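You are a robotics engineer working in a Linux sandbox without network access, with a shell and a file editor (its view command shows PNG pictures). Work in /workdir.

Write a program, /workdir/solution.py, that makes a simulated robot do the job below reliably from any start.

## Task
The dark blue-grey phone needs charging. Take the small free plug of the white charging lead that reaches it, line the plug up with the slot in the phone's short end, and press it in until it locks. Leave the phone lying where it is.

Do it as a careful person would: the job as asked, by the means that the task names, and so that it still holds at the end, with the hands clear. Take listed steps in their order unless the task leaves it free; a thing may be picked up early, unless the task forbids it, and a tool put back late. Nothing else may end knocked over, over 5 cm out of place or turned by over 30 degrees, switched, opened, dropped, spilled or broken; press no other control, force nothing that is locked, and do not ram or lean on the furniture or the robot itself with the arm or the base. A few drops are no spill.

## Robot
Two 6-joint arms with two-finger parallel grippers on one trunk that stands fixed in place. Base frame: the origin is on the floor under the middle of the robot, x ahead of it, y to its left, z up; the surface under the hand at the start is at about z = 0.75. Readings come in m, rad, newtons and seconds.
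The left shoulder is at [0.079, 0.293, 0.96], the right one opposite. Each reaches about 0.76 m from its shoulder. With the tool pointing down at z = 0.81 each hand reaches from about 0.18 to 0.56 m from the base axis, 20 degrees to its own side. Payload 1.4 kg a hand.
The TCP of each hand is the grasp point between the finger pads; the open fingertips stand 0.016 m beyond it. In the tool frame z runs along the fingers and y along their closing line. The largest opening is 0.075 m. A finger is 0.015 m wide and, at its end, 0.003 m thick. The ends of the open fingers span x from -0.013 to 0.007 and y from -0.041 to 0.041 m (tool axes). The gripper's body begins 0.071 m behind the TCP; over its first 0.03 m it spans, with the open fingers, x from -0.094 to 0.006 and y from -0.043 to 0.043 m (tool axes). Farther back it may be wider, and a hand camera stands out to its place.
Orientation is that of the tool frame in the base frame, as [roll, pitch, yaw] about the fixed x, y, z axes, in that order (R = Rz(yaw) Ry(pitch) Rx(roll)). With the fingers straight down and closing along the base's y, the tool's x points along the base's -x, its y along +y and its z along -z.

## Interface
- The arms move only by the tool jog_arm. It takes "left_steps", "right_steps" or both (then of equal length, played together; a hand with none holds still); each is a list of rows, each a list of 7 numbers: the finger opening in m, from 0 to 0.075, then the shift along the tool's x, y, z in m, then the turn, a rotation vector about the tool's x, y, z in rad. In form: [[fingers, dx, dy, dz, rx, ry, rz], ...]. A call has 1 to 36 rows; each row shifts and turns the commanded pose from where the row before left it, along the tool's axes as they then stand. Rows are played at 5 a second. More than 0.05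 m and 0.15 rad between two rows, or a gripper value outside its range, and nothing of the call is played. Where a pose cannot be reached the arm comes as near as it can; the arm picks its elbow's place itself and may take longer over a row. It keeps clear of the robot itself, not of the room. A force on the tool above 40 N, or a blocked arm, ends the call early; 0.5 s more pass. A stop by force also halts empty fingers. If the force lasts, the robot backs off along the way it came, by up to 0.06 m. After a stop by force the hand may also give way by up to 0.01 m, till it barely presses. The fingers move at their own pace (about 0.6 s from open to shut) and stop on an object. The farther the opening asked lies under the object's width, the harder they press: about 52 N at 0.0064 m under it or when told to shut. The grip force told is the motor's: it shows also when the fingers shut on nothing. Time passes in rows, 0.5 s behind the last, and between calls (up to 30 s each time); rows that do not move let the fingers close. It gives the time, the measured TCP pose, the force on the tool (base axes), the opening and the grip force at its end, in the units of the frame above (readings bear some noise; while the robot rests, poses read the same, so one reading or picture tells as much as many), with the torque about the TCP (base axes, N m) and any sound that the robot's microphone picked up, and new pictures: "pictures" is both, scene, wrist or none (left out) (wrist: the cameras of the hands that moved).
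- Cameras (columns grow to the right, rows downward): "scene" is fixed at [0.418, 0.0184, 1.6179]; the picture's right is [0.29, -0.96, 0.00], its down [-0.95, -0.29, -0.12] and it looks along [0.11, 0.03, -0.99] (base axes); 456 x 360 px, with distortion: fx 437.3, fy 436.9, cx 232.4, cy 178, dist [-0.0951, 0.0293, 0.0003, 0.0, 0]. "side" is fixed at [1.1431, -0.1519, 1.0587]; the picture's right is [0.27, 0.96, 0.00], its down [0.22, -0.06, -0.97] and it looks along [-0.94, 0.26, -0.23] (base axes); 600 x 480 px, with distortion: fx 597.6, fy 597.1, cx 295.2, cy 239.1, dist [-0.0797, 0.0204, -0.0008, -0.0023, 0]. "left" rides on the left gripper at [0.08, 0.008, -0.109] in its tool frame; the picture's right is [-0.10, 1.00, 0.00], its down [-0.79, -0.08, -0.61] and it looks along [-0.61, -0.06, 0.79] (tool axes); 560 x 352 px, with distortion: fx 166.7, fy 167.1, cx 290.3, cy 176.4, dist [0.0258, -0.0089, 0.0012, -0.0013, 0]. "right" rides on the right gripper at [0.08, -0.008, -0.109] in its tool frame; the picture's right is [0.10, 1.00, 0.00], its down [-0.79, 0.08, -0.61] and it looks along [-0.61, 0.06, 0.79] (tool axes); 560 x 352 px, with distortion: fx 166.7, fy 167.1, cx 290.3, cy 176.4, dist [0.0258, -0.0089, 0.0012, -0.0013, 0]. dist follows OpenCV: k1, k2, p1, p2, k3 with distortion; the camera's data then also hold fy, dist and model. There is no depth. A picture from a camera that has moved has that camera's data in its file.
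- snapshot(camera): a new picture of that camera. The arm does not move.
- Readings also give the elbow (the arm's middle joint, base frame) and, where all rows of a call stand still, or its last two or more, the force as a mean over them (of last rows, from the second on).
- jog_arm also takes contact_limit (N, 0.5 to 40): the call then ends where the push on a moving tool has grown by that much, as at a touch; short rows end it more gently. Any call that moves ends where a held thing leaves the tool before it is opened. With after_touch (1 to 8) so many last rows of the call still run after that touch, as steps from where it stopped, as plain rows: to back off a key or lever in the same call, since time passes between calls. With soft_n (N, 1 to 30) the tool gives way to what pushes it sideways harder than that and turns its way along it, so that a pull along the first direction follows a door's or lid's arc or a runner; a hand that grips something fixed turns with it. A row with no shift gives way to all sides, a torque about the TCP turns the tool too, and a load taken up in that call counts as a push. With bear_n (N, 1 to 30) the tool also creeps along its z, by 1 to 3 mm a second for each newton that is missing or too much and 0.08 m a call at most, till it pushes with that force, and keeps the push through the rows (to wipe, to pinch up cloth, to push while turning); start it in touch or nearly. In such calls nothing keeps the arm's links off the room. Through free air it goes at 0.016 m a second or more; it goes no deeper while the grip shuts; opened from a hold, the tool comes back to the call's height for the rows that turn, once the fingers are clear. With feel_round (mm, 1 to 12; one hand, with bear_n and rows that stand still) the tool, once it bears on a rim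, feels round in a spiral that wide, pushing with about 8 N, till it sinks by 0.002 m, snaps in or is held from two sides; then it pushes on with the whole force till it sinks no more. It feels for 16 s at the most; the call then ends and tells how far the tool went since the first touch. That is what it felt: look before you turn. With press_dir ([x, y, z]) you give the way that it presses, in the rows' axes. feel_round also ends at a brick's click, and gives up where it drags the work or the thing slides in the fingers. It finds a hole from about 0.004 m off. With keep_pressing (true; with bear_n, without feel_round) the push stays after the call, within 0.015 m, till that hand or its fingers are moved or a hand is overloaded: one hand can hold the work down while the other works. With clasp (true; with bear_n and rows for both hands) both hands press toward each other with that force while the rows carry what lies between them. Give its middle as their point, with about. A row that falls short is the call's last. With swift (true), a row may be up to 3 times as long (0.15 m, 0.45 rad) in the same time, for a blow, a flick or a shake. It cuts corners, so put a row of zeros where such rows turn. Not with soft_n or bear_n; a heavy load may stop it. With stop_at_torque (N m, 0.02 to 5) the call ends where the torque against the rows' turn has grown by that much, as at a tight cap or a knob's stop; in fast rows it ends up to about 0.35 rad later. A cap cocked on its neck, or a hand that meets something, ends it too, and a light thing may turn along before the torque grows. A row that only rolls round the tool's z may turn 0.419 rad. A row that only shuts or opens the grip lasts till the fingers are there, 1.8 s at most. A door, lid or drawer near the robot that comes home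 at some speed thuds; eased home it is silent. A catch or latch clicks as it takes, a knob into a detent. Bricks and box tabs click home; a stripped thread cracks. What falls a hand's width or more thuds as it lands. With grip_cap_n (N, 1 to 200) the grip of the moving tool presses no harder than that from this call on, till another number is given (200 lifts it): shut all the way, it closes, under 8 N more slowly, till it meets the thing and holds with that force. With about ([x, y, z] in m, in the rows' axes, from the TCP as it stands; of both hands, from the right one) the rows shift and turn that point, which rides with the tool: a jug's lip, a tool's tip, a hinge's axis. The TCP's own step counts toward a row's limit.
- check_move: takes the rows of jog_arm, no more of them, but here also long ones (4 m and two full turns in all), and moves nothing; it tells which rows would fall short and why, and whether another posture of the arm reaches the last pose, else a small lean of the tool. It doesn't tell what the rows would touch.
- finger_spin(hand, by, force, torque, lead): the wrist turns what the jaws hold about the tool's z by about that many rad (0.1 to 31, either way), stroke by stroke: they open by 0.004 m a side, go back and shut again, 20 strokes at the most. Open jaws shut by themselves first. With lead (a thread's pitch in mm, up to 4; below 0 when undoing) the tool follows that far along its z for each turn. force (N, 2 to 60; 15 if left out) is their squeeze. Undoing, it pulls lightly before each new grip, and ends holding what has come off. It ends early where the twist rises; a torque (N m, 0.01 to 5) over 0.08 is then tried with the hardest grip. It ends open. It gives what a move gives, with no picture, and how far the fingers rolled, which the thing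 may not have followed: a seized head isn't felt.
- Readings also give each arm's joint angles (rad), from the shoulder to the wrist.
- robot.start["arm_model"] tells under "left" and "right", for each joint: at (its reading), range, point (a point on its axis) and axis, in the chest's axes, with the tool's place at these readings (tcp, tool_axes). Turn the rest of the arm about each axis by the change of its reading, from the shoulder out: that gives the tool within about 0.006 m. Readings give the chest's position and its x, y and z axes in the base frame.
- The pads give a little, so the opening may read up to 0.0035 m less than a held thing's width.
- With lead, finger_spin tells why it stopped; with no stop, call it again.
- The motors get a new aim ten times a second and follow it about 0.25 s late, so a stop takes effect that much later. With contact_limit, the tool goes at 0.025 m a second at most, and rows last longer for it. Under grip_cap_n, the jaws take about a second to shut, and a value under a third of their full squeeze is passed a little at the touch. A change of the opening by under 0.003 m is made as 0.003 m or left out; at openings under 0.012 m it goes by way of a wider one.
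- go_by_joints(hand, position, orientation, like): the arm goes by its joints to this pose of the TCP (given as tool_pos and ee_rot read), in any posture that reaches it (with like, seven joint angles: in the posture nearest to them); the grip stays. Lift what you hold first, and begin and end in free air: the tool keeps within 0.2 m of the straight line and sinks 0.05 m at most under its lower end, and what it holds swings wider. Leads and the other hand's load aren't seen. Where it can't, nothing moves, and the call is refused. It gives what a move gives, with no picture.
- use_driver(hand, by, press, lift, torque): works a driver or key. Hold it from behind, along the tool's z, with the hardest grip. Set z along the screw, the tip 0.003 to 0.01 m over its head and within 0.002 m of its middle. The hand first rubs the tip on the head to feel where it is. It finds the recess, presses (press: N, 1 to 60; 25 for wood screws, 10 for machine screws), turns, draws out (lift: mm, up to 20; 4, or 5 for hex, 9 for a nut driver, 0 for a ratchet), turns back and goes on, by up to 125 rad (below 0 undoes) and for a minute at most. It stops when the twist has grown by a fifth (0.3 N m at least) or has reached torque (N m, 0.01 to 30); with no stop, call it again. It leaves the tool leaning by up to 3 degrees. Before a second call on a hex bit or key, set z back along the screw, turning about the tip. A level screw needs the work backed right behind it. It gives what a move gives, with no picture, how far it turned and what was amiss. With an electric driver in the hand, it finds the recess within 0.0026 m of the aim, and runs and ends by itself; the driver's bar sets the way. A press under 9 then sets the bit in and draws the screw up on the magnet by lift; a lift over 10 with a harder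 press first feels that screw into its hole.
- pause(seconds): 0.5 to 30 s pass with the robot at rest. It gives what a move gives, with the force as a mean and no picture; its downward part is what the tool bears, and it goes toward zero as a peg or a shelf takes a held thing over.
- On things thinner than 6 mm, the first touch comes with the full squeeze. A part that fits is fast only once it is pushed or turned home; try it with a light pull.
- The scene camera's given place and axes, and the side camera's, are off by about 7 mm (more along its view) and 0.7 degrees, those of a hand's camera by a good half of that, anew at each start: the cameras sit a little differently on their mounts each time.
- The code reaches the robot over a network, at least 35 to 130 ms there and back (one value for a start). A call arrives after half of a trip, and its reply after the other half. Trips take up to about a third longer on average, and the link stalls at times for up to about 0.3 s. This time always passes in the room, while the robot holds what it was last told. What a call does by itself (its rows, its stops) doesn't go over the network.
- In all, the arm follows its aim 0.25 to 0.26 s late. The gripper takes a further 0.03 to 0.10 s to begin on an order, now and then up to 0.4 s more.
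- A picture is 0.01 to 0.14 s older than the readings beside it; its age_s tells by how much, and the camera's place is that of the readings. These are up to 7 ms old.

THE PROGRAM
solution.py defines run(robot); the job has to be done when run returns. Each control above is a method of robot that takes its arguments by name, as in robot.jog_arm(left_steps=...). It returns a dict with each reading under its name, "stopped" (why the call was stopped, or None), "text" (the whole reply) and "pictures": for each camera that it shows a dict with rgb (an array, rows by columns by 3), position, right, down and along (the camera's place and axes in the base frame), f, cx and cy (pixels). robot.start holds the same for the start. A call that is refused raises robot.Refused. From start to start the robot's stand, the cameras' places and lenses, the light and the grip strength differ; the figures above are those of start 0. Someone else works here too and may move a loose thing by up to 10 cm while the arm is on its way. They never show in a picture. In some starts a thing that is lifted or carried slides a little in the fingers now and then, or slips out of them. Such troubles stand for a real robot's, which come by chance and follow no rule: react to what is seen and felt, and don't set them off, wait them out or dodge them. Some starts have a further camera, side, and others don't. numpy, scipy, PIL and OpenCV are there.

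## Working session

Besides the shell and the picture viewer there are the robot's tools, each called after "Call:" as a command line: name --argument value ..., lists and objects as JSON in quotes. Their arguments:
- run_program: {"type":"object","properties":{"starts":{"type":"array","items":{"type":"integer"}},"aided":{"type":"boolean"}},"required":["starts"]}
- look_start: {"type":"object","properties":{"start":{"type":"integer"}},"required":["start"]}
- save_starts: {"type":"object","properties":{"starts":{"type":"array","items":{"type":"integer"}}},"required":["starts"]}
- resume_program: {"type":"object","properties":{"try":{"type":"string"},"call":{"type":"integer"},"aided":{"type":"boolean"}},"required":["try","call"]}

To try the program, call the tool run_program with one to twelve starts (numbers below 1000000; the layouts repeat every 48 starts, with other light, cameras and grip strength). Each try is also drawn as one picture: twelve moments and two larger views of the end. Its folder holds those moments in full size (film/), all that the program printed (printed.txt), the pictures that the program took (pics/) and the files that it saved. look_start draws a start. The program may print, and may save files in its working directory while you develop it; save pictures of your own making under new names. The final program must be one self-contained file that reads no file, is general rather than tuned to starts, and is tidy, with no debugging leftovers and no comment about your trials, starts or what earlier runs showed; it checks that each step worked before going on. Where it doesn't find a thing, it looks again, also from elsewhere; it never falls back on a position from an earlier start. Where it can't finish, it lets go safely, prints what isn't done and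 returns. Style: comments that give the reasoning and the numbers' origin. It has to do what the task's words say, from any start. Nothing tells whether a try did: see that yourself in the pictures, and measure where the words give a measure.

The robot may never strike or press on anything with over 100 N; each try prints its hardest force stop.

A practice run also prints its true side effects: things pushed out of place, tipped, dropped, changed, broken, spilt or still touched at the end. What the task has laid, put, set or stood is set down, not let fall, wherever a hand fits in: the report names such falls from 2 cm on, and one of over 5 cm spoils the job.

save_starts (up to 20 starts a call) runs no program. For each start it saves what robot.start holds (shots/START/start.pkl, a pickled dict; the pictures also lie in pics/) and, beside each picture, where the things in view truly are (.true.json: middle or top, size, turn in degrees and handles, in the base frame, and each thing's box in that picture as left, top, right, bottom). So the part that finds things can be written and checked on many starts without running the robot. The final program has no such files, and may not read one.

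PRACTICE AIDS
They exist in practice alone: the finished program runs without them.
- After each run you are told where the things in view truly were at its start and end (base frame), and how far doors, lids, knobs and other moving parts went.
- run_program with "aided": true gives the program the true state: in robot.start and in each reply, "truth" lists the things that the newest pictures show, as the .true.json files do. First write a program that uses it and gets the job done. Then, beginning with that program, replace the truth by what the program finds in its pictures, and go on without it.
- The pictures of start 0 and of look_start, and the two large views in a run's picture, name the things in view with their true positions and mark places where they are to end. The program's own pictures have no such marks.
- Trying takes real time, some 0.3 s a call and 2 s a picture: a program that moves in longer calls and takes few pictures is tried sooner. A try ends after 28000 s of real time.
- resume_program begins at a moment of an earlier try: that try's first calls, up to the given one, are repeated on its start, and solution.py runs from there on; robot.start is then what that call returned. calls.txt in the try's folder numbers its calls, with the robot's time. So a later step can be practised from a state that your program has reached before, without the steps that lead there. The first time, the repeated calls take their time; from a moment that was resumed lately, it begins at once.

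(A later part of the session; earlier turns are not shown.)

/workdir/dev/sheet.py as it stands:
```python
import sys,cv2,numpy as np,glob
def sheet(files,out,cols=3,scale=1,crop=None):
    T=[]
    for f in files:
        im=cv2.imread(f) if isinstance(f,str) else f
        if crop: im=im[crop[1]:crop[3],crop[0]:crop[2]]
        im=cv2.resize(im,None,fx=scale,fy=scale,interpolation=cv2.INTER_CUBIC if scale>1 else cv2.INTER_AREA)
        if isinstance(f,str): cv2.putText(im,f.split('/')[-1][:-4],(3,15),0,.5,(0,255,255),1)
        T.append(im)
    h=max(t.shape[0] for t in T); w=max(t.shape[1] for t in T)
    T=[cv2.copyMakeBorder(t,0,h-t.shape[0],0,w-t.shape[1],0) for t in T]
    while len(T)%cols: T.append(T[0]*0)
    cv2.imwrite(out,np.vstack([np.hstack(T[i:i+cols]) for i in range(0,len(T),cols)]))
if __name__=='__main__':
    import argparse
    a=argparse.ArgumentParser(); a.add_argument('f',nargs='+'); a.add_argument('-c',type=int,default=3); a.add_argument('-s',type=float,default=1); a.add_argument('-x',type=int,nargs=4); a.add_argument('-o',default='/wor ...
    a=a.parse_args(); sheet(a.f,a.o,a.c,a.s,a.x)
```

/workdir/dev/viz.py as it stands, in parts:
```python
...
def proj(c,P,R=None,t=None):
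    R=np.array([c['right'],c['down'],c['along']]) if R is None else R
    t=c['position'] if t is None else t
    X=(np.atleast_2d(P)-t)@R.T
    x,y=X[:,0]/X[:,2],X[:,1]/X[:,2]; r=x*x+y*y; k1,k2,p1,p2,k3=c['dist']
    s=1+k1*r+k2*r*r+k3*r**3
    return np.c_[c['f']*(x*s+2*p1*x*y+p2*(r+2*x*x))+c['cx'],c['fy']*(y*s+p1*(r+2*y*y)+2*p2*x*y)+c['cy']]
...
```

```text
right touch [-0.0001 -0.0007  0.0102]
33 r t 36.7 p [0.4998 0.0124 0.7757] e [11.3  6.7 26.9] rot [3.136, 0.85, -2.681] dq [  1. -46.  -3. -15.  11.  -1.] F [-5.2, -4.0, 7.0] w 0.0106
       plug [0.514, 0.008, 0.755] -66.0 91 [0.751, 0.758]      phone [0.58, 0.063, 0.754] -180.0 90 [0.75, 0.759]
  MOVED 36 phone lead plug [0.499, 0.011, 0.754] -63.0 -> [0.497, -0.003, 0.77] -65.0 86
  MOVED 37 phone lead plug [0.497, -0.003, 0.77] -65.0 -> [0.577, -0.052, 0.79] -13.0 89
  MOVED 37 phone lead [0.84, -0.123, 0.756] None -> [0.86, -0.129, 0.757] None None
36 r t 40.9 p [ 0.5776 -0.0567  0.8088] e [-1.  1.  4.] rot [-3.131, 0.785, -1.74] dq [  4. -18.  20. -12.   6.   5.] F [-15.2, -3.5, 1.1] w 0.0106
       plug [0.577, -0.052, 0.79] -13.0 89 [0.787, 0.794]      phone [0.58, 0.063, 0.754] -180.0 90 [0.75, 0.759]
  settled 0 [ 0.1  0.5 -1.9 -5.5  7.1 -0.2]
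  MOVED 39 phone lead plug [0.577, -0.052, 0.79] -13.0 -> [0.579, -0.035, 0.828] -12.0 89
  settled 2 [-1.1 -0.7 -3.6 -1.1  2.8 -0.8]
  MOVED 44 phone lead plug [0.579, -0.035, 0.828] -12.0 -> [0.58, -0.037, 0.779] -12.0 89
  settled 1 [ 0.7 -0.3 -0.8  1.6  0.9  0.8]
  MOVED 46 phone lead plug [0.58, -0.037, 0.779] -12.0 -> [0.577, -0.041, 0.759] -12.0 89
right touch [0.0052 0.0042 0.0077]
       plug [0.584, -0.039, 0.755] -12.0 90 [0.752, 0.758]      phone [0.58, 0.063, 0.754] -180.0 90 [0.75, 0.759]
  settled 2 [  3.   -0.1   8.6  -5.4 -12.5   5.2]
  settled 2 [ 1.  -0.4  4.2 -1.4 -6.1 -2.1]
  settled 2 [ 1.8  0.7  4.  -0.4 -7.5 -1.7]
       plug [0.584, -0.039, 0.755] -12.0 90 [0.752, 0.758]      phone [0.58, 0.063, 0.754] -180.0 90 [0.75, 0.759]

start 12: the program ran to its end; ended at 59 s after 64 calls; force stops 1, the hardest at 40 N; side effects: phone is still touched; phone lead plug is still touched; picture: runs/027_start12/film.png
truly, at the start (base frame, m): phone lead plug middle [0.64, 0.08, 0.753], turned -90.0 degrees; phone middle [0.58, 0.013, 0.754], turned 180.0 degrees; storage box lid middle [0.737, 0.366, 0.827], turned to 182.3 degrees (shut 0.0, open 182.0)
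truly, at the end (base frame, m): phone lead plug middle [0.58, -0.086, 0.759], turned -10.0 degrees; phone middle [0.579, 0.013, 0.754], turned -180.0 degrees; phone lead middle [0.866, -0.171, 0.755]; storage box lid middle [0.737, 0.366, 0.827], turned to 182.3 degrees (shut 0.0, open 182.0); ink pad middle [0.584, -0.448, 0.757], turned -94.0 degrees; ink pad lid middle [0.66, -0.453, 0.753], turned to 179.5 degrees (shut 0.0, open 180.0); rubber stamp middle [0.8, -0.43, 0.789], turned -82.0 degrees
truly, parts that move: storage box lid turns from 0 (shut) to 182 (open) degrees: 182.3 at the start, 182.3 to 182.3 on the way, 182.3 at the end; ink pad lid turns from 0 (shut) to 180 (open) degrees: 179.5 at the start, 179.5 to 179.5 on the way, 179.5 at the end
  -6.  14. -16.  -9.  -5.] F [-4.0, 5.7, 0.4] w 0.0108
       plug [0.496, -0.036, 0.794] -79.0 90 [0.79, 0.797]      phone [0.579, 0.013, 0.754] -180.0 90 [0.75, 0.759]
left touch [ 0.0027 -0.0021 -0.0063]
  MOVED 19 phone lead plug [0.496, -0.036, 0.794] -79.0 -> [0.498, -0.039, 0.753] -79.0 90
19 l t 22.3 p [ 0.4933 -0.0345  0.764 ] e [1.3 4.4 9.9] rot [3.112, 0.763, -2.897] dq [ -1. -17.  -6.  30.  20.  -9.] F [-3.2, 3.9, 4.2] w 0.0345
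       plug [0.499, -0.035, 0.754] -63.0 94 [0.749, 0.758]      phone [0.579, 0.013, 0.754] -180.0 90 [0.75, 0.759]
  settled 1 [ 0.7  0.8  1.   2.1 -5.  -0.8]
  settled 1 [ 1.5  1.2  2.3  2.3 -7.1 -0.5]
  settled 1 [-0.   0.3  0.1 -1.7  0.9 -1.5]
right touch [ 0.0003 -0.0009  0.0106]
33 r t 35.7 p [ 0.4893 -0.0381  0.7783] e [ 0.8  2.2 29.5] rot [3.135, 0.792, -2.67] dq [  1. -81.  -4.  78.  -6.   0.] F [0.1, 0.7, 2.8] w 0.0326
   STOP stopped in row 1 (right hand): the force on the tool passed its limit at 40 N (the readings are from after the stop); the commanded pose is now the measured one
       plug [0.498, -0.033, 0.754] -62.0 94 [0.75, 0.758]      phone [0.579, 0.013, 0.754] -180.0 90 [0.75, 0.759]
  MOVED 36 phone lead plug [0.499, -0.035, 0.754] -63.0 -> [0.496, -0.044, 0.798] -63.0 90
  MOVED 37 phone lead plug [0.496, -0.044, 0.798] -63.0 -> [0.575, -0.094, 0.811] -10.0 92
  MOVED 37 phone lead [0.84, -0.172, 0.758] None -> [0.858, -0.179, 0.758] None None
36 r t 39.7 p [ 0.5754 -0.1062  0.8313] e [-2.2  1.5 26.5] rot [3.139, 0.784, -1.743] dq [  4. -40. -32.  75.   0.  -1.] F [-14.3, -1.6, 0.5] w 0.0108
       plug [0.575, -0.094, 0.811] -10.0 92 [0.807, 0.815]      phone [0.579, 0.013, 0.754] -180.0 90 [0.75, 0.759]
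  settled 2 [ 3.1  0.5 -2.2 -0.9 -7.4 -0.8]
  MOVED 42 phone lead plug [0.575, -0.094, 0.811] -10.0 -> [0.58, -0.077, 0.83] -10.0 92
  settled 2 [ 2.5 -0.8  1.1 -1.7 -5.9 -2.4]
  MOVED 47 phone lead plug [0.58, -0.077, 0.83] -10.0 -> [0.578, -0.082, 0.776] -10.0 92
  settled 2 [ 1.3  0.4 -1.5 -4.7 -0.3  2.5]
  MOVED 50 phone lead plug [0.578, -0.082, 0.776] -10.0 -> [0.576, -0.087, 0.758] -10.0 92
right touch [0.0016 0.0014 0.0149]
       plug [0.579, -0.086, 0.759] -10.0 92 [0.755, 0.763]      phone [0.579, 0.013, 0.754] -180.0 90 [0.75, 0.759]
  settled 2 [ 0.1  0.   0.1  1.6 -5.4  1.2]
  settled 1 [  1.1  -0.2   1.2  -3.3 -13.9  -0.4]
  settled 2 [-1.9  0.1 -0.5  3.6  8.9 -2.1]
       plug [0.58, -0.086, 0.759] -10.0 92 [0.755, 0.763]      phone [0.579, 0.013, 0.754] -180.0 90 [0.75, 0.759]

start 16: the program ran to its end; ended at 59 s after 58 calls; force stops 0; side effects: phone lead plug is still touched; picture: runs/027_start16/film.png
truly, at the start (base frame, m): phone lead plug middle [0.59, 0.03, 0.753], turned -90.0 degrees; phone middle [0.53, -0.037, 0.754], turned 180.0 degrees; storage box lid middle [0.687, 0.316, 0.827], turned to 182.3 degrees (shut 0.0, open 182.0)
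truly, at the end (base frame, m): phone lead plug middle [0.542, -0.156, 0.754], turned -12.0 degrees; phone middle [0.533, -0.035, 0.754], turned -178.0 degrees; phone lead middle [0.817, -0.224, 0.755]; storage box lid middle [0.687, 0.316, 0.827], turned to 182.3 degrees (shut 0.0, open 182.0); ink pad middle [0.534, -0.498, 0.757], turned -94.0 degrees; ink pad lid middle [0.61, -0.503, 0.753], turned to 179.5 degrees (shut 0.0, open 180.0)
truly, parts that move: storage box lid turns from 0 (shut) to 182 (open) degrees: 182.3 at the start, 182.3 to 182.3 on the way, 182.3 at the end; ink pad lid turns from 0 (shut) to 180 (open) degrees: 179.5 at the start, 179.5 to 179.5 on the way, 179.5 at the end
D 18 phone lead [0.853, -0.196, 0.756] None -> [0.795, -0.216, 0.758] None None
17 l t 20.3 p [ 0.4443 -0.0877  0.8083] e [1.3 1.2 3.2] rot [-3.129, 0.745, -2.877] dq [ -6. -17.  19. -16. -12. -11.] F [-3.5, 7.2, 0.0] w 0.0108
       plug [0.452, -0.076, 0.789] -75.0 90 [0.786, 0.792]      phone [0.53, -0.037, 0.754] -180.0 90 [0.75, 0.759]
left touch [ 0.0058 -0.0042  0.003 ]
  MOVED 19 phone lead plug [0.452, -0.076, 0.789] -75.0 -> [0.456, -0.081, 0.754] -75.0 91
19 l t 24.3 p [ 0.4473 -0.0861  0.7748] e [ 4.3  2.8 20.7] rot [3.135, 0.766, -2.883] dq [ -5. -38.  -6.  36.  14. -12.] F [-0.4, 0.5, 1.3] w 0.0346
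       plug [0.459, -0.078, 0.754] -64.0 94 [0.749, 0.758]      phone [0.53, -0.037, 0.754] -180.0 90 [0.75, 0.759]
  settled 1 [-0.5  0.2  1.8 -0.8 -0.9  0.1]
  settled 1 [ 0.9  0.6  2.7  2.7 -4.7  2.6]
  settled 2 [ -5.   -3.7  -9.2 -16.6  28.2  -4.4]
right touch [0.0244 0.0144 0.0217]
35 r t 40.6 p [ 0.4678 -0.0651  0.7831] e [19.4 18.1 34.3] rot [3.11, 0.902, -2.696] dq [  7. -51. -14. -52. -14.   4.] F [-4.4, -0.8, 10.8] w 0.007
       plug [0.464, -0.082, 0.753] -69.0 91 [0.75, 0.757]      phone [0.533, -0.035, 0.754] -178.0 90 [0.75, 0.759]
  MOVED 38 phone lead plug [0.463, -0.076, 0.754] -64.0 -> [0.439, -0.1, 0.771] -68.0 84
  MOVED 39 phone lead plug [0.439, -0.1, 0.771] -68.0 -> [0.533, -0.167, 0.789] -13.0 88
  MOVED 39 phone lead [0.792, -0.22, 0.756] None -> [0.813, -0.23, 0.757] None None
38 r t 44.9 p [ 0.5355 -0.1544  0.8081] e [-0.3  1.2  3.3] rot [-3.136, 0.78, -1.705] dq [ 5. -9.  1.  4.  7.  2.] F [-8.5, -0.1, 1.4] w 0.007
       plug [0.533, -0.167, 0.789] -13.0 88 [0.785, 0.794]      phone [0.533, -0.035, 0.754] -178.0 90 [0.75, 0.759]
  settled 1 [ 0.1  0.4  0.4  2.4  0.1 -0. ]
  MOVED 42 phone lead plug [0.533, -0.167, 0.789] -13.0 -> [0.533, -0.152, 0.823] -13.0 88
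  settled 1 [-0.3 -0.2  0.6  2.7  2.2  1.1]
  MOVED 45 phone lead plug [0.533, -0.152, 0.823] -13.0 -> [0.533, -0.154, 0.775] -13.0 88
  settled 2 [-0.1  0.4  0.2  1.5  0.9  1.7]
  MOVED 48 phone lead plug [0.533, -0.154, 0.775] -13.0 -> [0.533, -0.159, 0.757] -13.0 88
right touch [0.0071 0.0046 0.0073]
       plug [0.541, -0.157, 0.754] -12.0 90 [0.75, 0.757]      phone [0.533, -0.035, 0.754] -178.0 90 [0.75, 0.759]
  settled 1 [ 0.7 -1.   1.9 -3.3 -2.7 -2.8]
  settled 1 [ 0.2 -0.4  0.8 -1.5  3.9 -2.2]
  settled 0 [ 0.6 -1.3 -2.5 -5.2 -4.9 -3.6]
       plug [0.542, -0.156, 0.754] -12.0 90 [0.75, 0.757]      phone [0.533, -0.035, 0.754] -178.0 90 [0.75, 0.759]
```

```bash
cd /workdir
for s in 0 1 2 3 4 5 6 7 8 10 12 16; do echo -n "$s: "; grep -m2 -E "MOVED|left touch" runs/027_start$s/printed.txt | tr '\n' ' ' | cut -c1-170; echo; done
python3 - <<'E'
import pickle,numpy as np
np.set_printoptions(precision=4,suppress=True,linewidth=200)
for s in (1,3,7,12):
    L=pickle.load(open(f'/workdir/runs/027_start{s}/log.pkl','rb'))
    for i,(n,k,r) in enumerate(L):
        if i and r.get('stopped'):
            for j in range(i-3,i+1):
                r=L[j][2]
                if 'right_tool_pos' in r: print(s,j,L[j][0],r['t'],r['right_tool_pos'],r['cmd']['right'][0],r['right_ee_rot'],r['right_wrist_force'],r['right_moment'],r['right_width'],r['right_joint angles'])
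E
```

```text
0: left touch [ 0.0055 -0.0025  0.0014]   MOVED 17 phone lead plug [0.64, 0.13, 0.753] -90.0 -> [0.629, 0.13, 0.778] -90.0 87 

1: left touch [ 0.0022 -0.0006  0.0033]   MOVED 17 phone lead plug [0.59, 0.03, 0.753] -90.0 -> [0.581, 0.036, 0.776] -93.0 88 

2: left touch [ 0.0055 -0.0025  0.0002]   MOVED 17 phone lead plug [0.64, 0.08, 0.753] -90.0 -> [0.63, 0.081, 0.778] -91.0 88 

3: left touch [ 0.0052 -0.0034  0.0017]   MOVED 19 phone lead plug [0.54, 0.08, 0.753] -90.0 -> [0.528, 0.083, 0.779] -90.0 87 

4: left touch [ 0.0029 -0.      0.0083]   MOVED 17 phone lead plug [0.59, 0.08, 0.753] -90.0 -> [0.581, 0.09, 0.772] -89.0 90 

5: left touch [ 0.0039  0.0004 -0.0048]   MOVED 19 phone lead plug [0.64, 0.13, 0.753] -90.0 -> [0.633, 0.129, 0.781] -87.0 88 

6: left touch [ 0.0042 -0.0032  0.0033]   MOVED 19 phone lead plug [0.59, 0.03, 0.753] -90.0 -> [0.579, 0.037, 0.776] -91.0 88 

7: left touch [ 0.0021 -0.0001  0.0153]   MOVED 17 phone lead plug [0.64, 0.08, 0.753] -90.0 -> [0.628, 0.088, 0.758] -91.0 87 

8: left touch [-0.0003  0.001   0.0035]   MOVED 17 phone lead plug [0.54, 0.08, 0.753] -90.0 -> [0.532, 0.086, 0.778] -90.0 89 

10: left touch [ 0.0024 -0.0005 -0.0029]   MOVED 17 phone lead plug [0.64, 0.13, 0.753] -90.0 -> [0.631, 0.131, 0.78] -91.0 88 

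12: left touch [ 0.0024 -0.0004  0.0016]   MOVED 17 phone lead plug [0.64, 0.08, 0.753] -90.0 -> [0.631, 0.082, 0.778] -93.0 88 

16: left touch [ 0.0021 -0.0007  0.0087]   MOVED 17 phone lead plug [0.59, 0.03, 0.753] -90.0 -> [0.58, 0.035, 0.77] -91.0 87 

1 30 jog_arm 34.0 [0.4393, -0.0885, 0.7821] [ 0.4387 -0.0887  0.7798] [3.142, 0.784, -2.639] [1.0, 0.1, 1.8] [-0.07, 0.06, -0.02] 0.0399 [0.51, 0.517, 0.0, 2.251, -0.41, 1.576, 0.005]
1 31 jog_arm 35.5 [0.4405, -0.0882, 0.7645] [ 0.4387 -0.0887  0.7488] [-3.14, 0.794, -2.641] [-7.0, -3.9, 14.0] [-0.26, 0.08, -0.14] 0.0399 [0.51, 0.581, 0.0, 2.26, -0.494, 1.578, 0.007]
1 33 jog_arm 36.3 [0.4442, -0.0915, 0.7648] [ 0.4387 -0.0887  0.7488] [-3.121, 0.806, -2.637] [-0.3, -0.8, -0.4] [-0.05, -0.07, -0.05] 0.0336 [0.504, 0.585, 0.0, 2.262, -0.513, 1.592, 0.0]
3 31 jog_arm 35.1 [0.3916, -0.0385, 0.7834] [ 0.3897 -0.0407  0.7798] [3.138, 0.789, -2.637] [-1.9, -2.2, 3.7] [-0.08, 0.06, 0.05] 0.04 [0.709, 0.485, 0.0, 2.302, -0.426, 1.71, 0.145]
3 32 jog_arm 35.9 [0.3904, -0.0404, 0.782] [ 0.3878 -0.0429  0.7779] [3.136, 0.792, -2.639] [1.2, 0.4, 1.9] [-0.06, 0.04, 0.01] 0.04 [0.707, 0.487, 0.0, 2.314, -0.442, 1.71, 0.145]
3 33 jog_arm 37.4 [0.3913, -0.038, 0.7655] [ 0.3897 -0.0407  0.7488] [3.129, 0.803, -2.641] [-0.7, -0.4, 0.4] [-0.09, 0.07, 0.02] 0.04 [0.709, 0.553, 0.0, 2.32, -0.525, 1.709, 0.145]
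7 30 jog_arm 34.3 [0.4999, -0.0189, 0.7848] [ 0.4969 -0.0201  0.7798] [3.138, 0.789, -2.602] [0.2, 0.1, 2.7] [-0.09, 0.04, 0.0] 0.04 [0.572, 0.733, 0.0, 1.82, -0.201, 1.592, 0.024]
7 31 jog_arm 35.1 [0.4979, -0.019, 0.7819] [ 0.494  -0.0214  0.7763] [3.138, 0.798, -2.6] [1.2, 0.3, 2.2] [-0.07, 0.06, 0.02] 0.04 [0.576, 0.735, 0.0, 1.841, -0.232, 1.592, 0.024]
7 32 jog_arm 36.3 [0.4977, -0.0196, 0.7651] [ 0.4969 -0.0201  0.7488] [3.138, 0.794, -2.602] [0.8, 0.2, 0.6] [-0.02, 0.0, 0.01] 0.04 [0.574, 0.78, 0.0, 1.843, -0.274, 1.592, 0.024]
12 30 jog_arm 33.5 [0.4885, -0.0407, 0.7797] [ 0.4859 -0.0417  0.7728] [3.14, 0.787, -2.67] [-2.8, -2.7, 1.7] [0.08, -0.01, 0.06] 0.04 [0.56, 0.691, 0.0, 1.93, -0.264, 1.632, 0.063]
12 31 jog_arm 34.9 [0.4888, -0.0413, 0.7754] [ 0.4885 -0.0403  0.7488] [3.14, 0.787, -2.67] [-13.1, -8.1, 18.7] [0.13, 0.4, 0.18] 0.0398 [0.557, 0.703, 0.0, 1.93, -0.278, 1.63, 0.061]
12 33 jog_arm 35.7 [0.4893, -0.0381, 0.7783] [ 0.4885 -0.0403  0.7488] [3.135, 0.792, -2.67] [0.1, 0.7, 2.8] [0.1, 0.0, 0.02] 0.0326 [0.56, 0.698, 0.0, 1.927, -0.276, 1.627, 0.063]
```

```bash
cd /workdir; cat > dev/data.py <<'E'
import pickle,glob,numpy as np,cv2,sys
from scipy.spatial.transform import Rotation as Ro
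sys.path.insert(0,'/workdir/dev')
from sheet import sheet
np.set_printoptions(precision=4,suppress=True,linewidth=220)
STARTS=[0,1,2,3,4,5,6,7,8,10,12,16]
def load(s,run='027'):
    L=pickle.load(open(f'/workdir/runs/{run}_start{s}/log.pkl','rb')); D={'start':L[0][2]}; last=L[0][2]
    for n,k,r in L[1:]:
        if 'left_tool_pos' in r: last=r
        if 'tag' in r:
            h=k['camera']; D[r['tag']]=dict(pic=r['pictures'][h],hand=h,T=r['T'],last=last,r=r)
    return D
def show(rgb,crop=None,s=1,gam=.6,txt=None):
    im=rgb[...,::-1]
    if crop: im=im[max(crop[1],0):crop[3],max(crop[0],0):crop[2]]
    im=cv2.resize((255*(im/255.)**gam).astype(np.uint8),None,fx=s,fy=s,interpolation=cv2.INTER_CUBIC if s>=1 else cv2.INTER_AREA)
    if txt: cv2.putText(im,txt,(3,14),0,.5,(0,255,255),1)
    return im
E
python3 - <<'E'
import sys; sys.path.insert(0,'/workdir/dev')
from data import *
T=[]
for s in (0,7):
    D=load(s)
    for t in 'L0 L1 L2 L4 L5 L6 R0 R1 R2 R4 R5 R6'.split():
        T.append(show(D[t]['pic']['rgb'],(130,20,430,200),2,txt=f'{s} {t}'))
print(D['L0']['r'].keys(),{k:v for k,v in D['L0']['pic'].items() if k!='rgb'})
sheet(T[:12],'view/a.png',3); sheet(T[12:],'view/b.png',3)
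E
```

```text
dict_keys(['stopped', 'text', 'taken', 'truth', 'pictures', 'cmd', 'w', 'tag', 'T']) {'position': array([0.4997, 0.0871, 0.8722]), 'right': array([0.0696, 0.9953, 0.068 ]), 'down': array([ 0.1538, -0.078 ,  0.985 ]), 'along': array([ 0.9856, -0.0581, -0.1585]), 'f': 166.7, 'cx': 290.3, 'cy': 176.4, 'fy': 167.1, 'dist': array([ 0.0258, -0.0089,  0.0012, -0.0013,  0.    ]), 'model': 'radial', 'age_s': 0.028}
```

View /workdir/view/a.png

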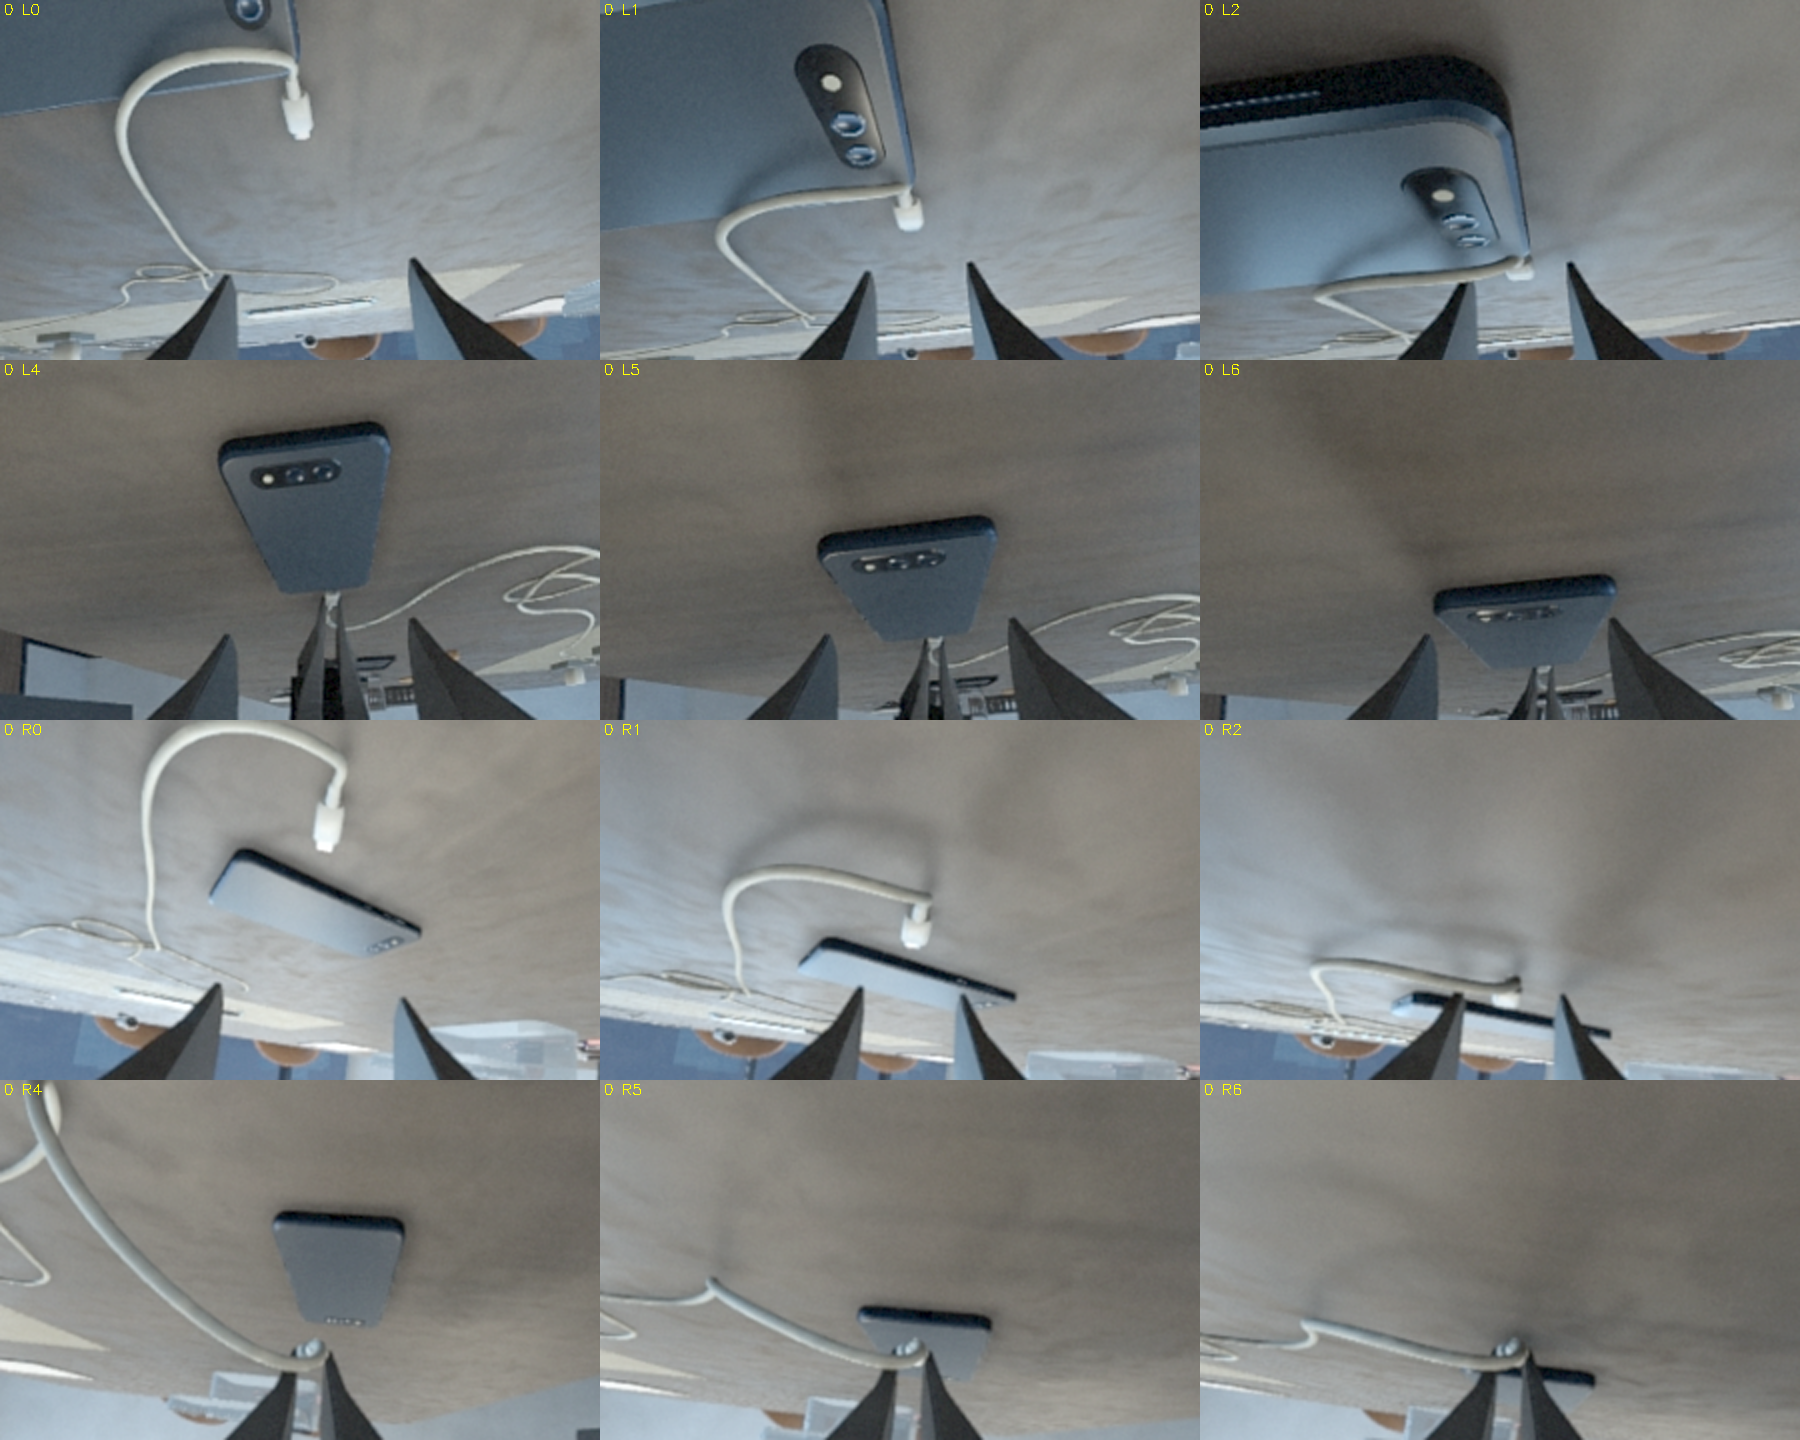

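```bash
cd /workdir; python3 - <<'E'
import sys; sys.path.insert(0,'/workdir/dev')
from data import *
from viz import proj
# where do the nominal fingertips project, and how do the tips look
T=[]
for s in (0,1,2,3,4,5):
    D=load(s)
    for h in ('left','right'):
        st=D['start']; c=st['pictures'][h]; p=np.array(st[h+'_tool_pos']); R=Ro.from_euler('xyz',st[h+'_ee_rot']).as_matrix()
        if s==0: print(h,R.T@(c['position']-p),np.array([c['right'],c['down'],c['along']])@R)
        print(s,h,c['f'],c['cx'],c['cy'],(R.T@(c['position']-p)*1e3).round(1),(np.array([c['right'],c['down'],c['along']])@R).round(3).ravel(),st[h+'_width'])
        for sg in (-1,1):
            u=proj(c,p+R@[.005,sg*.0375,.016])[0]; x,y=u.round().astype(int)
            im=show(c['rgb'],(x-22,y-12,x+22,y+42),5,.5); cv2.circle(im,(int((u[0]-x+22.5)*5),int((u[1]-y+12.5)*5)),3,(0,255,0),-1); T.append(im)
sheet(T,'view/a.png',8)
E
```

```text
left [ 0.0811  0.0086 -0.11  ] [[-0.0987  0.9952  0.0004]
 [-0.7855 -0.0777 -0.6139]
 [-0.6109 -0.0609  0.7893]]
0 left 166.7 290.3 176.4 [  81.1    8.6 -110. ] [-0.099  0.995  0.    -0.785 -0.078 -0.614 -0.611 -0.061  0.789] 0.075
right [ 0.0805 -0.0075 -0.1085] [[ 0.0968  0.9953  0.0017]
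 [-0.7859  0.0775 -0.6135]
 [-0.6107  0.0579  0.7898]]
0 right 166.7 290.3 176.4 [  80.5   -7.5 -108.5] [ 0.097  0.995  0.002 -0.786  0.077 -0.613 -0.611  0.058  0.79 ] 0.075
1 left 166.7 290.3 176.4 [  79.8    7.1 -109.8] [-0.097  0.995  0.001 -0.789 -0.076 -0.61  -0.607 -0.06   0.793] 0.075
1 right 166.7 290.3 176.4 [  80.    -7.8 -109. ] [ 0.097  0.995 -0.    -0.789  0.077 -0.61  -0.607  0.059  0.792] 0.075
2 left 166.7 290.3 176.4 [  78.9    7.4 -109.8] [-0.098  0.995 -0.002 -0.787 -0.078 -0.612 -0.609 -0.059  0.791] 0.0751
2 right 166.7 290.3 176.4 [  80.2   -8.  -108.4] [ 0.097  0.995 -0.001 -0.787  0.076 -0.612 -0.609  0.061  0.791] 0.0751
3 left 166.7 290.3 176.4 [  81.     7.5 -109.9] [-0.097  0.995  0.    -0.788 -0.077 -0.611 -0.608 -0.059  0.792] 0.0749
3 right 166.7 290.3 176.4 [  80.    -7.9 -108.7] [ 0.098  0.995 -0.001 -0.788  0.077 -0.611 -0.608  0.06   0.792] 0.0749
4 left 166.7 290.3 176.4 [  80.3    8.6 -110. ] [-0.097  0.995 -0.003 -0.787 -0.078 -0.612 -0.609 -0.057  0.791] 0.0749
4 right 166.7 290.3 176.4 [  80.    -7.3 -108.9] [ 0.096  0.995 -0.002 -0.788  0.075 -0.612 -0.609  0.06   0.791] 0.0749
5 left 166.7 290.3 176.4 [  79.3    6.9 -109.7] [-0.098  0.995 -0.    -0.787 -0.078 -0.612 -0.609 -0.06   0.791] 0.075
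5 right 166.7 290.3 176.4 [  80.    -7.8 -108.7] [ 0.097  0.995 -0.    -0.786  0.076 -0.613 -0.61   0.059  0.79 ] 0.075
```

View /workdir/view/a.png

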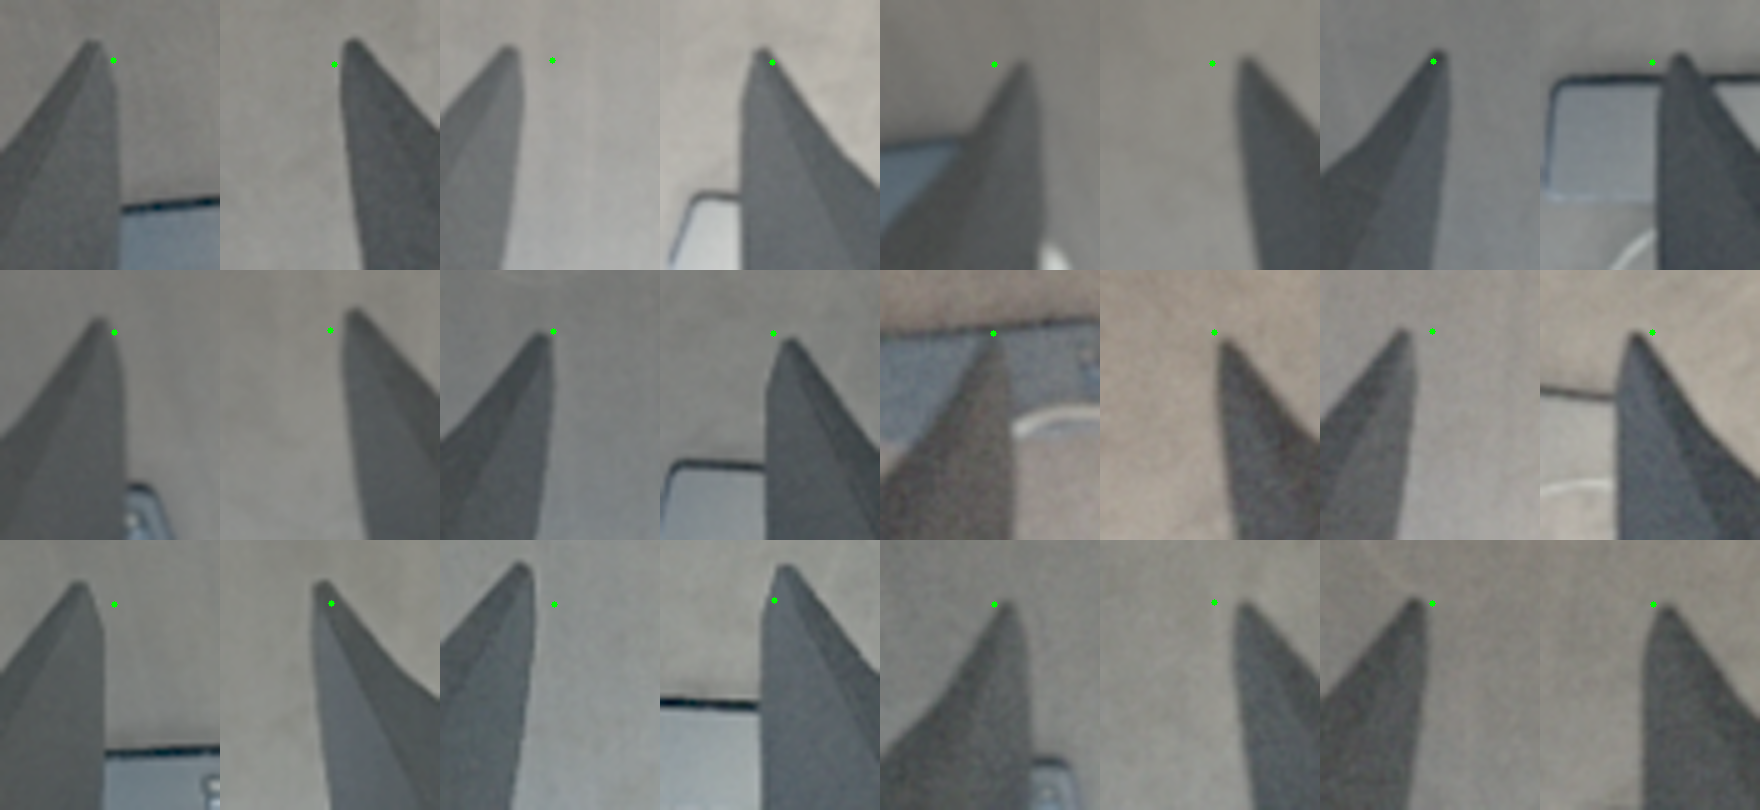

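```bash
cd /workdir; mkdir -p src; cat > dev/fing.py <<'E'
import sys; sys.path.insert(0,'/workdir/dev')
from data import *
from viz import proj
from scipy.ndimage import map_coordinates as mc
# mean picture of each fingertip, aligned by ECC translation, in nominal image coordinates
out={}
for h in ('left','right'):
    for sg in (-1,1):
        P=[];C=[]
        for s in range(48):
            c=pickle.load(open(f'shots/{s}/start.pkl','rb'))['pictures'][h]
            P.append(np.log(c['rgb'].astype(np.float32).mean(2)+6))
        Rn=np.array([[-0.0975*(1 if h=='left' else -1),0.9952,0],[-0.7875,-0.0772*(1 if h=='left' else -1),-0.6115],[-0.6085,-0.0596*(1 if h=='left' else -1),0.7913]])
        tn=np.array([.08,.008 if h=='left' else -.008,-.109])
        u=proj(c,[.005,sg*.0375,.016],Rn,tn)[0]; x,y=u.round().astype(int)
        gx,gy=np.meshgrid(np.arange(-24,25.),np.arange(-10,36.))
        def patch(im,d): return mc(im,[gy+y+d[1],gx+x+d[0]],order=1)
        def feat(a): 
            a=cv2.GaussianBlur(a,(0,0),.7); g=np.stack(np.gradient(a)); return g/(np.linalg.norm(g,axis=0)+.06)
        ref=feat(patch(P[0],(0,0))); d=np.zeros((48,2))
        for it in range(4):
            for i,im in enumerate(P):
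                best=max(((feat(patch(im,(a,b)))*ref).sum(),a,b) for a in (range(-12,13) if it==0 else d[i,0]+np.arange(-1,1.1,.25)) for b in (range(-12,13) if it==0 else d[i,1]+np.arange(-1,1.1,.25)))
                d[i]=best[1:]
            d-=d.mean(0); M=np.median([patch(im,e)-patch(im,e).mean() for im,e in zip(P,d)],0); ref=feat(M)
        print(h,sg,u,'sd',d.std(0),'max',abs(d).max(0)); out[h,sg]=(M,x,y,Rn,tn,d)
out['c']={k:v for k,v in c.items() if k!='rgb'}
pickle.dump(out,open('dev/fing.pkl','wb'))
for h in ('left','right'):
    a,b=out[h,-1][5],out[h,1][5]; print(h,'diff sd',(b-a).std(0))
sheet([cv2.cvtColor(cv2.resize(cv2.normalize(out[k][0],None,0,255,cv2.NORM_MINMAX).astype(np.uint8),None,fx=8,fy=8,interpolation=cv2.INTER_CUBIC),8) for k in out if k!='c'],'view/a.png',4)
E
time python3 dev/fing.py
```

```text
left -1 [247.2023 160.6485] sd [3.7649 4.0215] max [9.1354 8.9427]
left 1 [333.1408 153.3931] sd [3.1742 3.6313] max [7.1094 8.4062]
right -1 [247.3653 153.3624] sd [3.3906 3.4836] max [6.8385 8.6771]
right 1 [333.3075 160.6696] sd [3.3616 3.234 ] max [8.7344 7.9427]
left diff sd [3.3589 3.4156]
right diff sd [2.9235 1.1021]
real	0m18.670s
user	0m18.720s
sys	0m0.080s
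```

View /workdir/view/a.png

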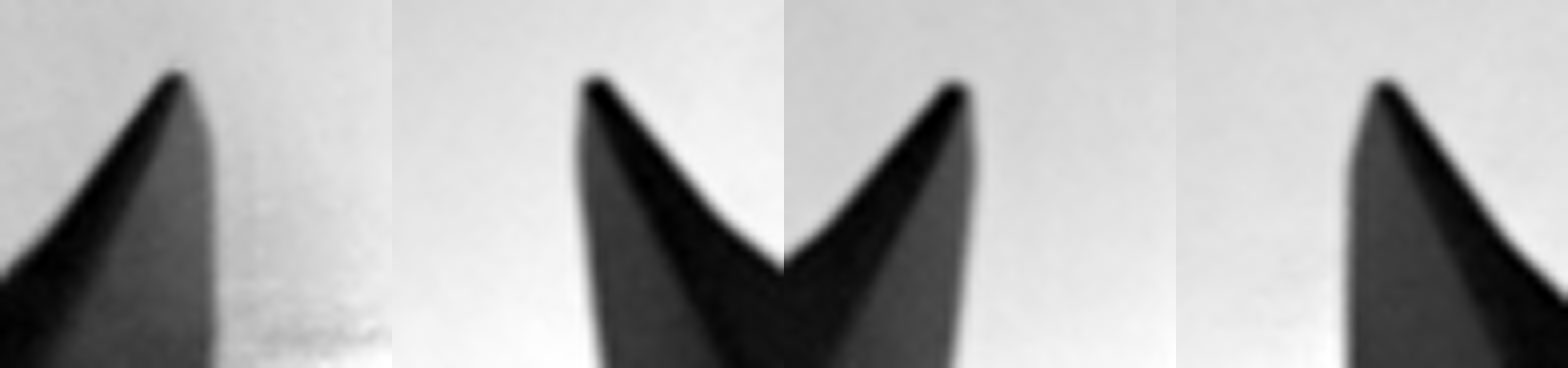

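```bash
cd /workdir; cat > dev/fing2.py <<'E'
import sys; sys.path.insert(0,'/workdir/dev')
from data import *
out=pickle.load(open('dev/fing.pkl','rb')); c=out['c']
K=np.array([[c['f'],0,c['cx']],[0,c['fy'],c['cy']],[0,0,1]])
def ray(u,Rn): n=cv2.undistortPoints(np.array([[u]],float),K,c['dist'])[0,0]; return Rn.T@[*n,1]
def peak(g,lo,hi):
    i=lo+np.argmax(g[lo:hi]); a,b,cc=g[i-1:i+2]; return i+.5*(a-cc)/(a-2*b+cc)
for h in('left','right'):
  for sg in (-1,1):
    M,x,y,Rn,tn,d=out[h,sg]; print(h,sg)
    E=np.exp(M); E=np.sqrt(E)
    col=np.argmin(M[8:12].mean(0)); g=-np.gradient(E[:,col]); top=peak(g,3,16); r=ray((x+col-24,y+top-10),Rn); print('  apex',top-10+y,((tn+r*(.0155-tn[2])/r[2])*1e3).round(1))
    for row in (12,14,16,19,23,27,31,36,42):
        g=np.gradient(E[row])*sg  # +: brighter outward
        m=np.argmin(M[row])
        if sg>0: o=peak(g,m,47) if m<45 else np.nan; i=peak(-g,2,m-(0 if row<18 else 4))
        else: o=peak(g,1,m) if m>2 else np.nan; i=peak(-g,m+(0 if row<18 else 4),47)
        r=ray((x+i-24,y+row-10),Rn); pi=tn+r*(sg*.0375-tn[1])/r[1]
        r=ray((x+o-24,y+row-10),Rn); po=tn+r*(.006-tn[0])/r[0]
        print('  ',row,'inner',(pi*1e3).round(1),'outer',(po*1e3).round(1))
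E
python3 dev/fing2.py
```

```text
left -1
  apex 159.71515828371048 [  6.5 -39.8  15.5]
   12 inner [  3.9 -37.5  14. ] outer [  6.  -42.   11.4]
   14 inner [  1.3 -37.5  14.7] outer [  6.  -42.6   8.4]
   16 inner [ -1.1 -37.5  15.1] outer [  6.  -43.1   5.5]
   19 inner [ -3.5 -37.5  13.8] outer [  6.  -43.7   1.3]
   23 inner [ -6.1 -37.5  11.1] outer [  6.  -44.7  -3.9]
   27 inner [ -8.4 -37.5   8.4] outer [  6.  -45.6  -8.9]
   31 inner [-10.8 -37.5   5.6] outer [  6.  -47.3 -13.4]
   36 inner [-13.8 -37.5   2.3] outer [  6.  -46.1 -19.1]
   42 inner [-17.3 -37.5  -1.7] outer [  6.  -44.1 -25.5]
left 1
  apex 152.18611085414886 [ 6.4 38.  15.5]
   12 inner [ 1.5 37.5 19.2] outer [ 6.  40.  11.2]
   14 inner [-0.7 37.5 19.5] outer [ 6.  40.6  7.9]
   16 inner [-3.  37.5 19.8] outer [ 6.  41.3  4.8]
   19 inner [-6.2 37.5 19.8] outer [ 6.  42.   0.3]
   23 inner [-9.2 37.5 17.8] outer [ 6.  43.1 -5.4]
   27 inner [-11.8  37.5  15. ] outer [  6.   44.1 -10.7]
   31 inner [-13.9  37.5  11.8] outer [  6.   46.1 -15.7]
   36 inner [-17.4  37.5   8.9] outer [  6.   41.4 -20.7]
   42 inner [-20.8  37.5   4.6] outer [  6.   40.8 -26.9]
right -1
  apex 152.92694288492203 [  5.5 -40.2  15.5]
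   12 inner [  7.  -37.5   9.9] outer [  6.  -41.6  10.9]
   14 inner [  4.9 -37.5  10.2] outer [  6.  -42.3   7.6]
   16 inner [  2.8 -37.5  10.5] outer [  6.  -42.8   4.5]
   19 inner [ -0.5 -37.5  10.9] outer [  6.  -43.6  -0. ]
   23 inner [ -3.5 -37.5   9.3] outer [  6.  -44.6  -5.6]
   27 inner [ -5.8 -37.5   6.7] outer [  6.  -45.6 -10.9]
   31 inner [ -8.1 -37.5   4.1] outer [  6.  -47.6 -15.9]
   36 inner [-11.2 -37.5   1.1] outer [  6.  -43.9 -21. ]
   42 inner [-14.3 -37.5  -3. ] outer [  6.  -43.2 -27.1]
right 1
  apex 160.719751060009 [ 5.4 38.8 15.5]
   12 inner [ 2.3 37.5 16.3] outer [ 6.  40.  11.1]
   14 inner [ 0.1 37.5 16.5] outer [ 6.  40.5  8.1]
   16 inner [-2.3 37.5 16.7] outer [ 6.  41.1  5.2]
   19 inner [-5.4 37.5 16.4] outer [ 6.  41.8  1.1]
   23 inner [-8.5 37.5 14.3] outer [ 6.  42.7 -4.2]
   27 inner [-10.9  37.5  11.4] outer [ 6.  43.6 -9.1]
   31 inner [-13.4  37.5   8.8] outer [  6.   44.9 -13.7]
   36 inner [-16.4  37.5   5.3] outer [nan nan nan]
   42 inner [-19.8  37.5   0.9] outer [  6.   42.3 -25.8]
```

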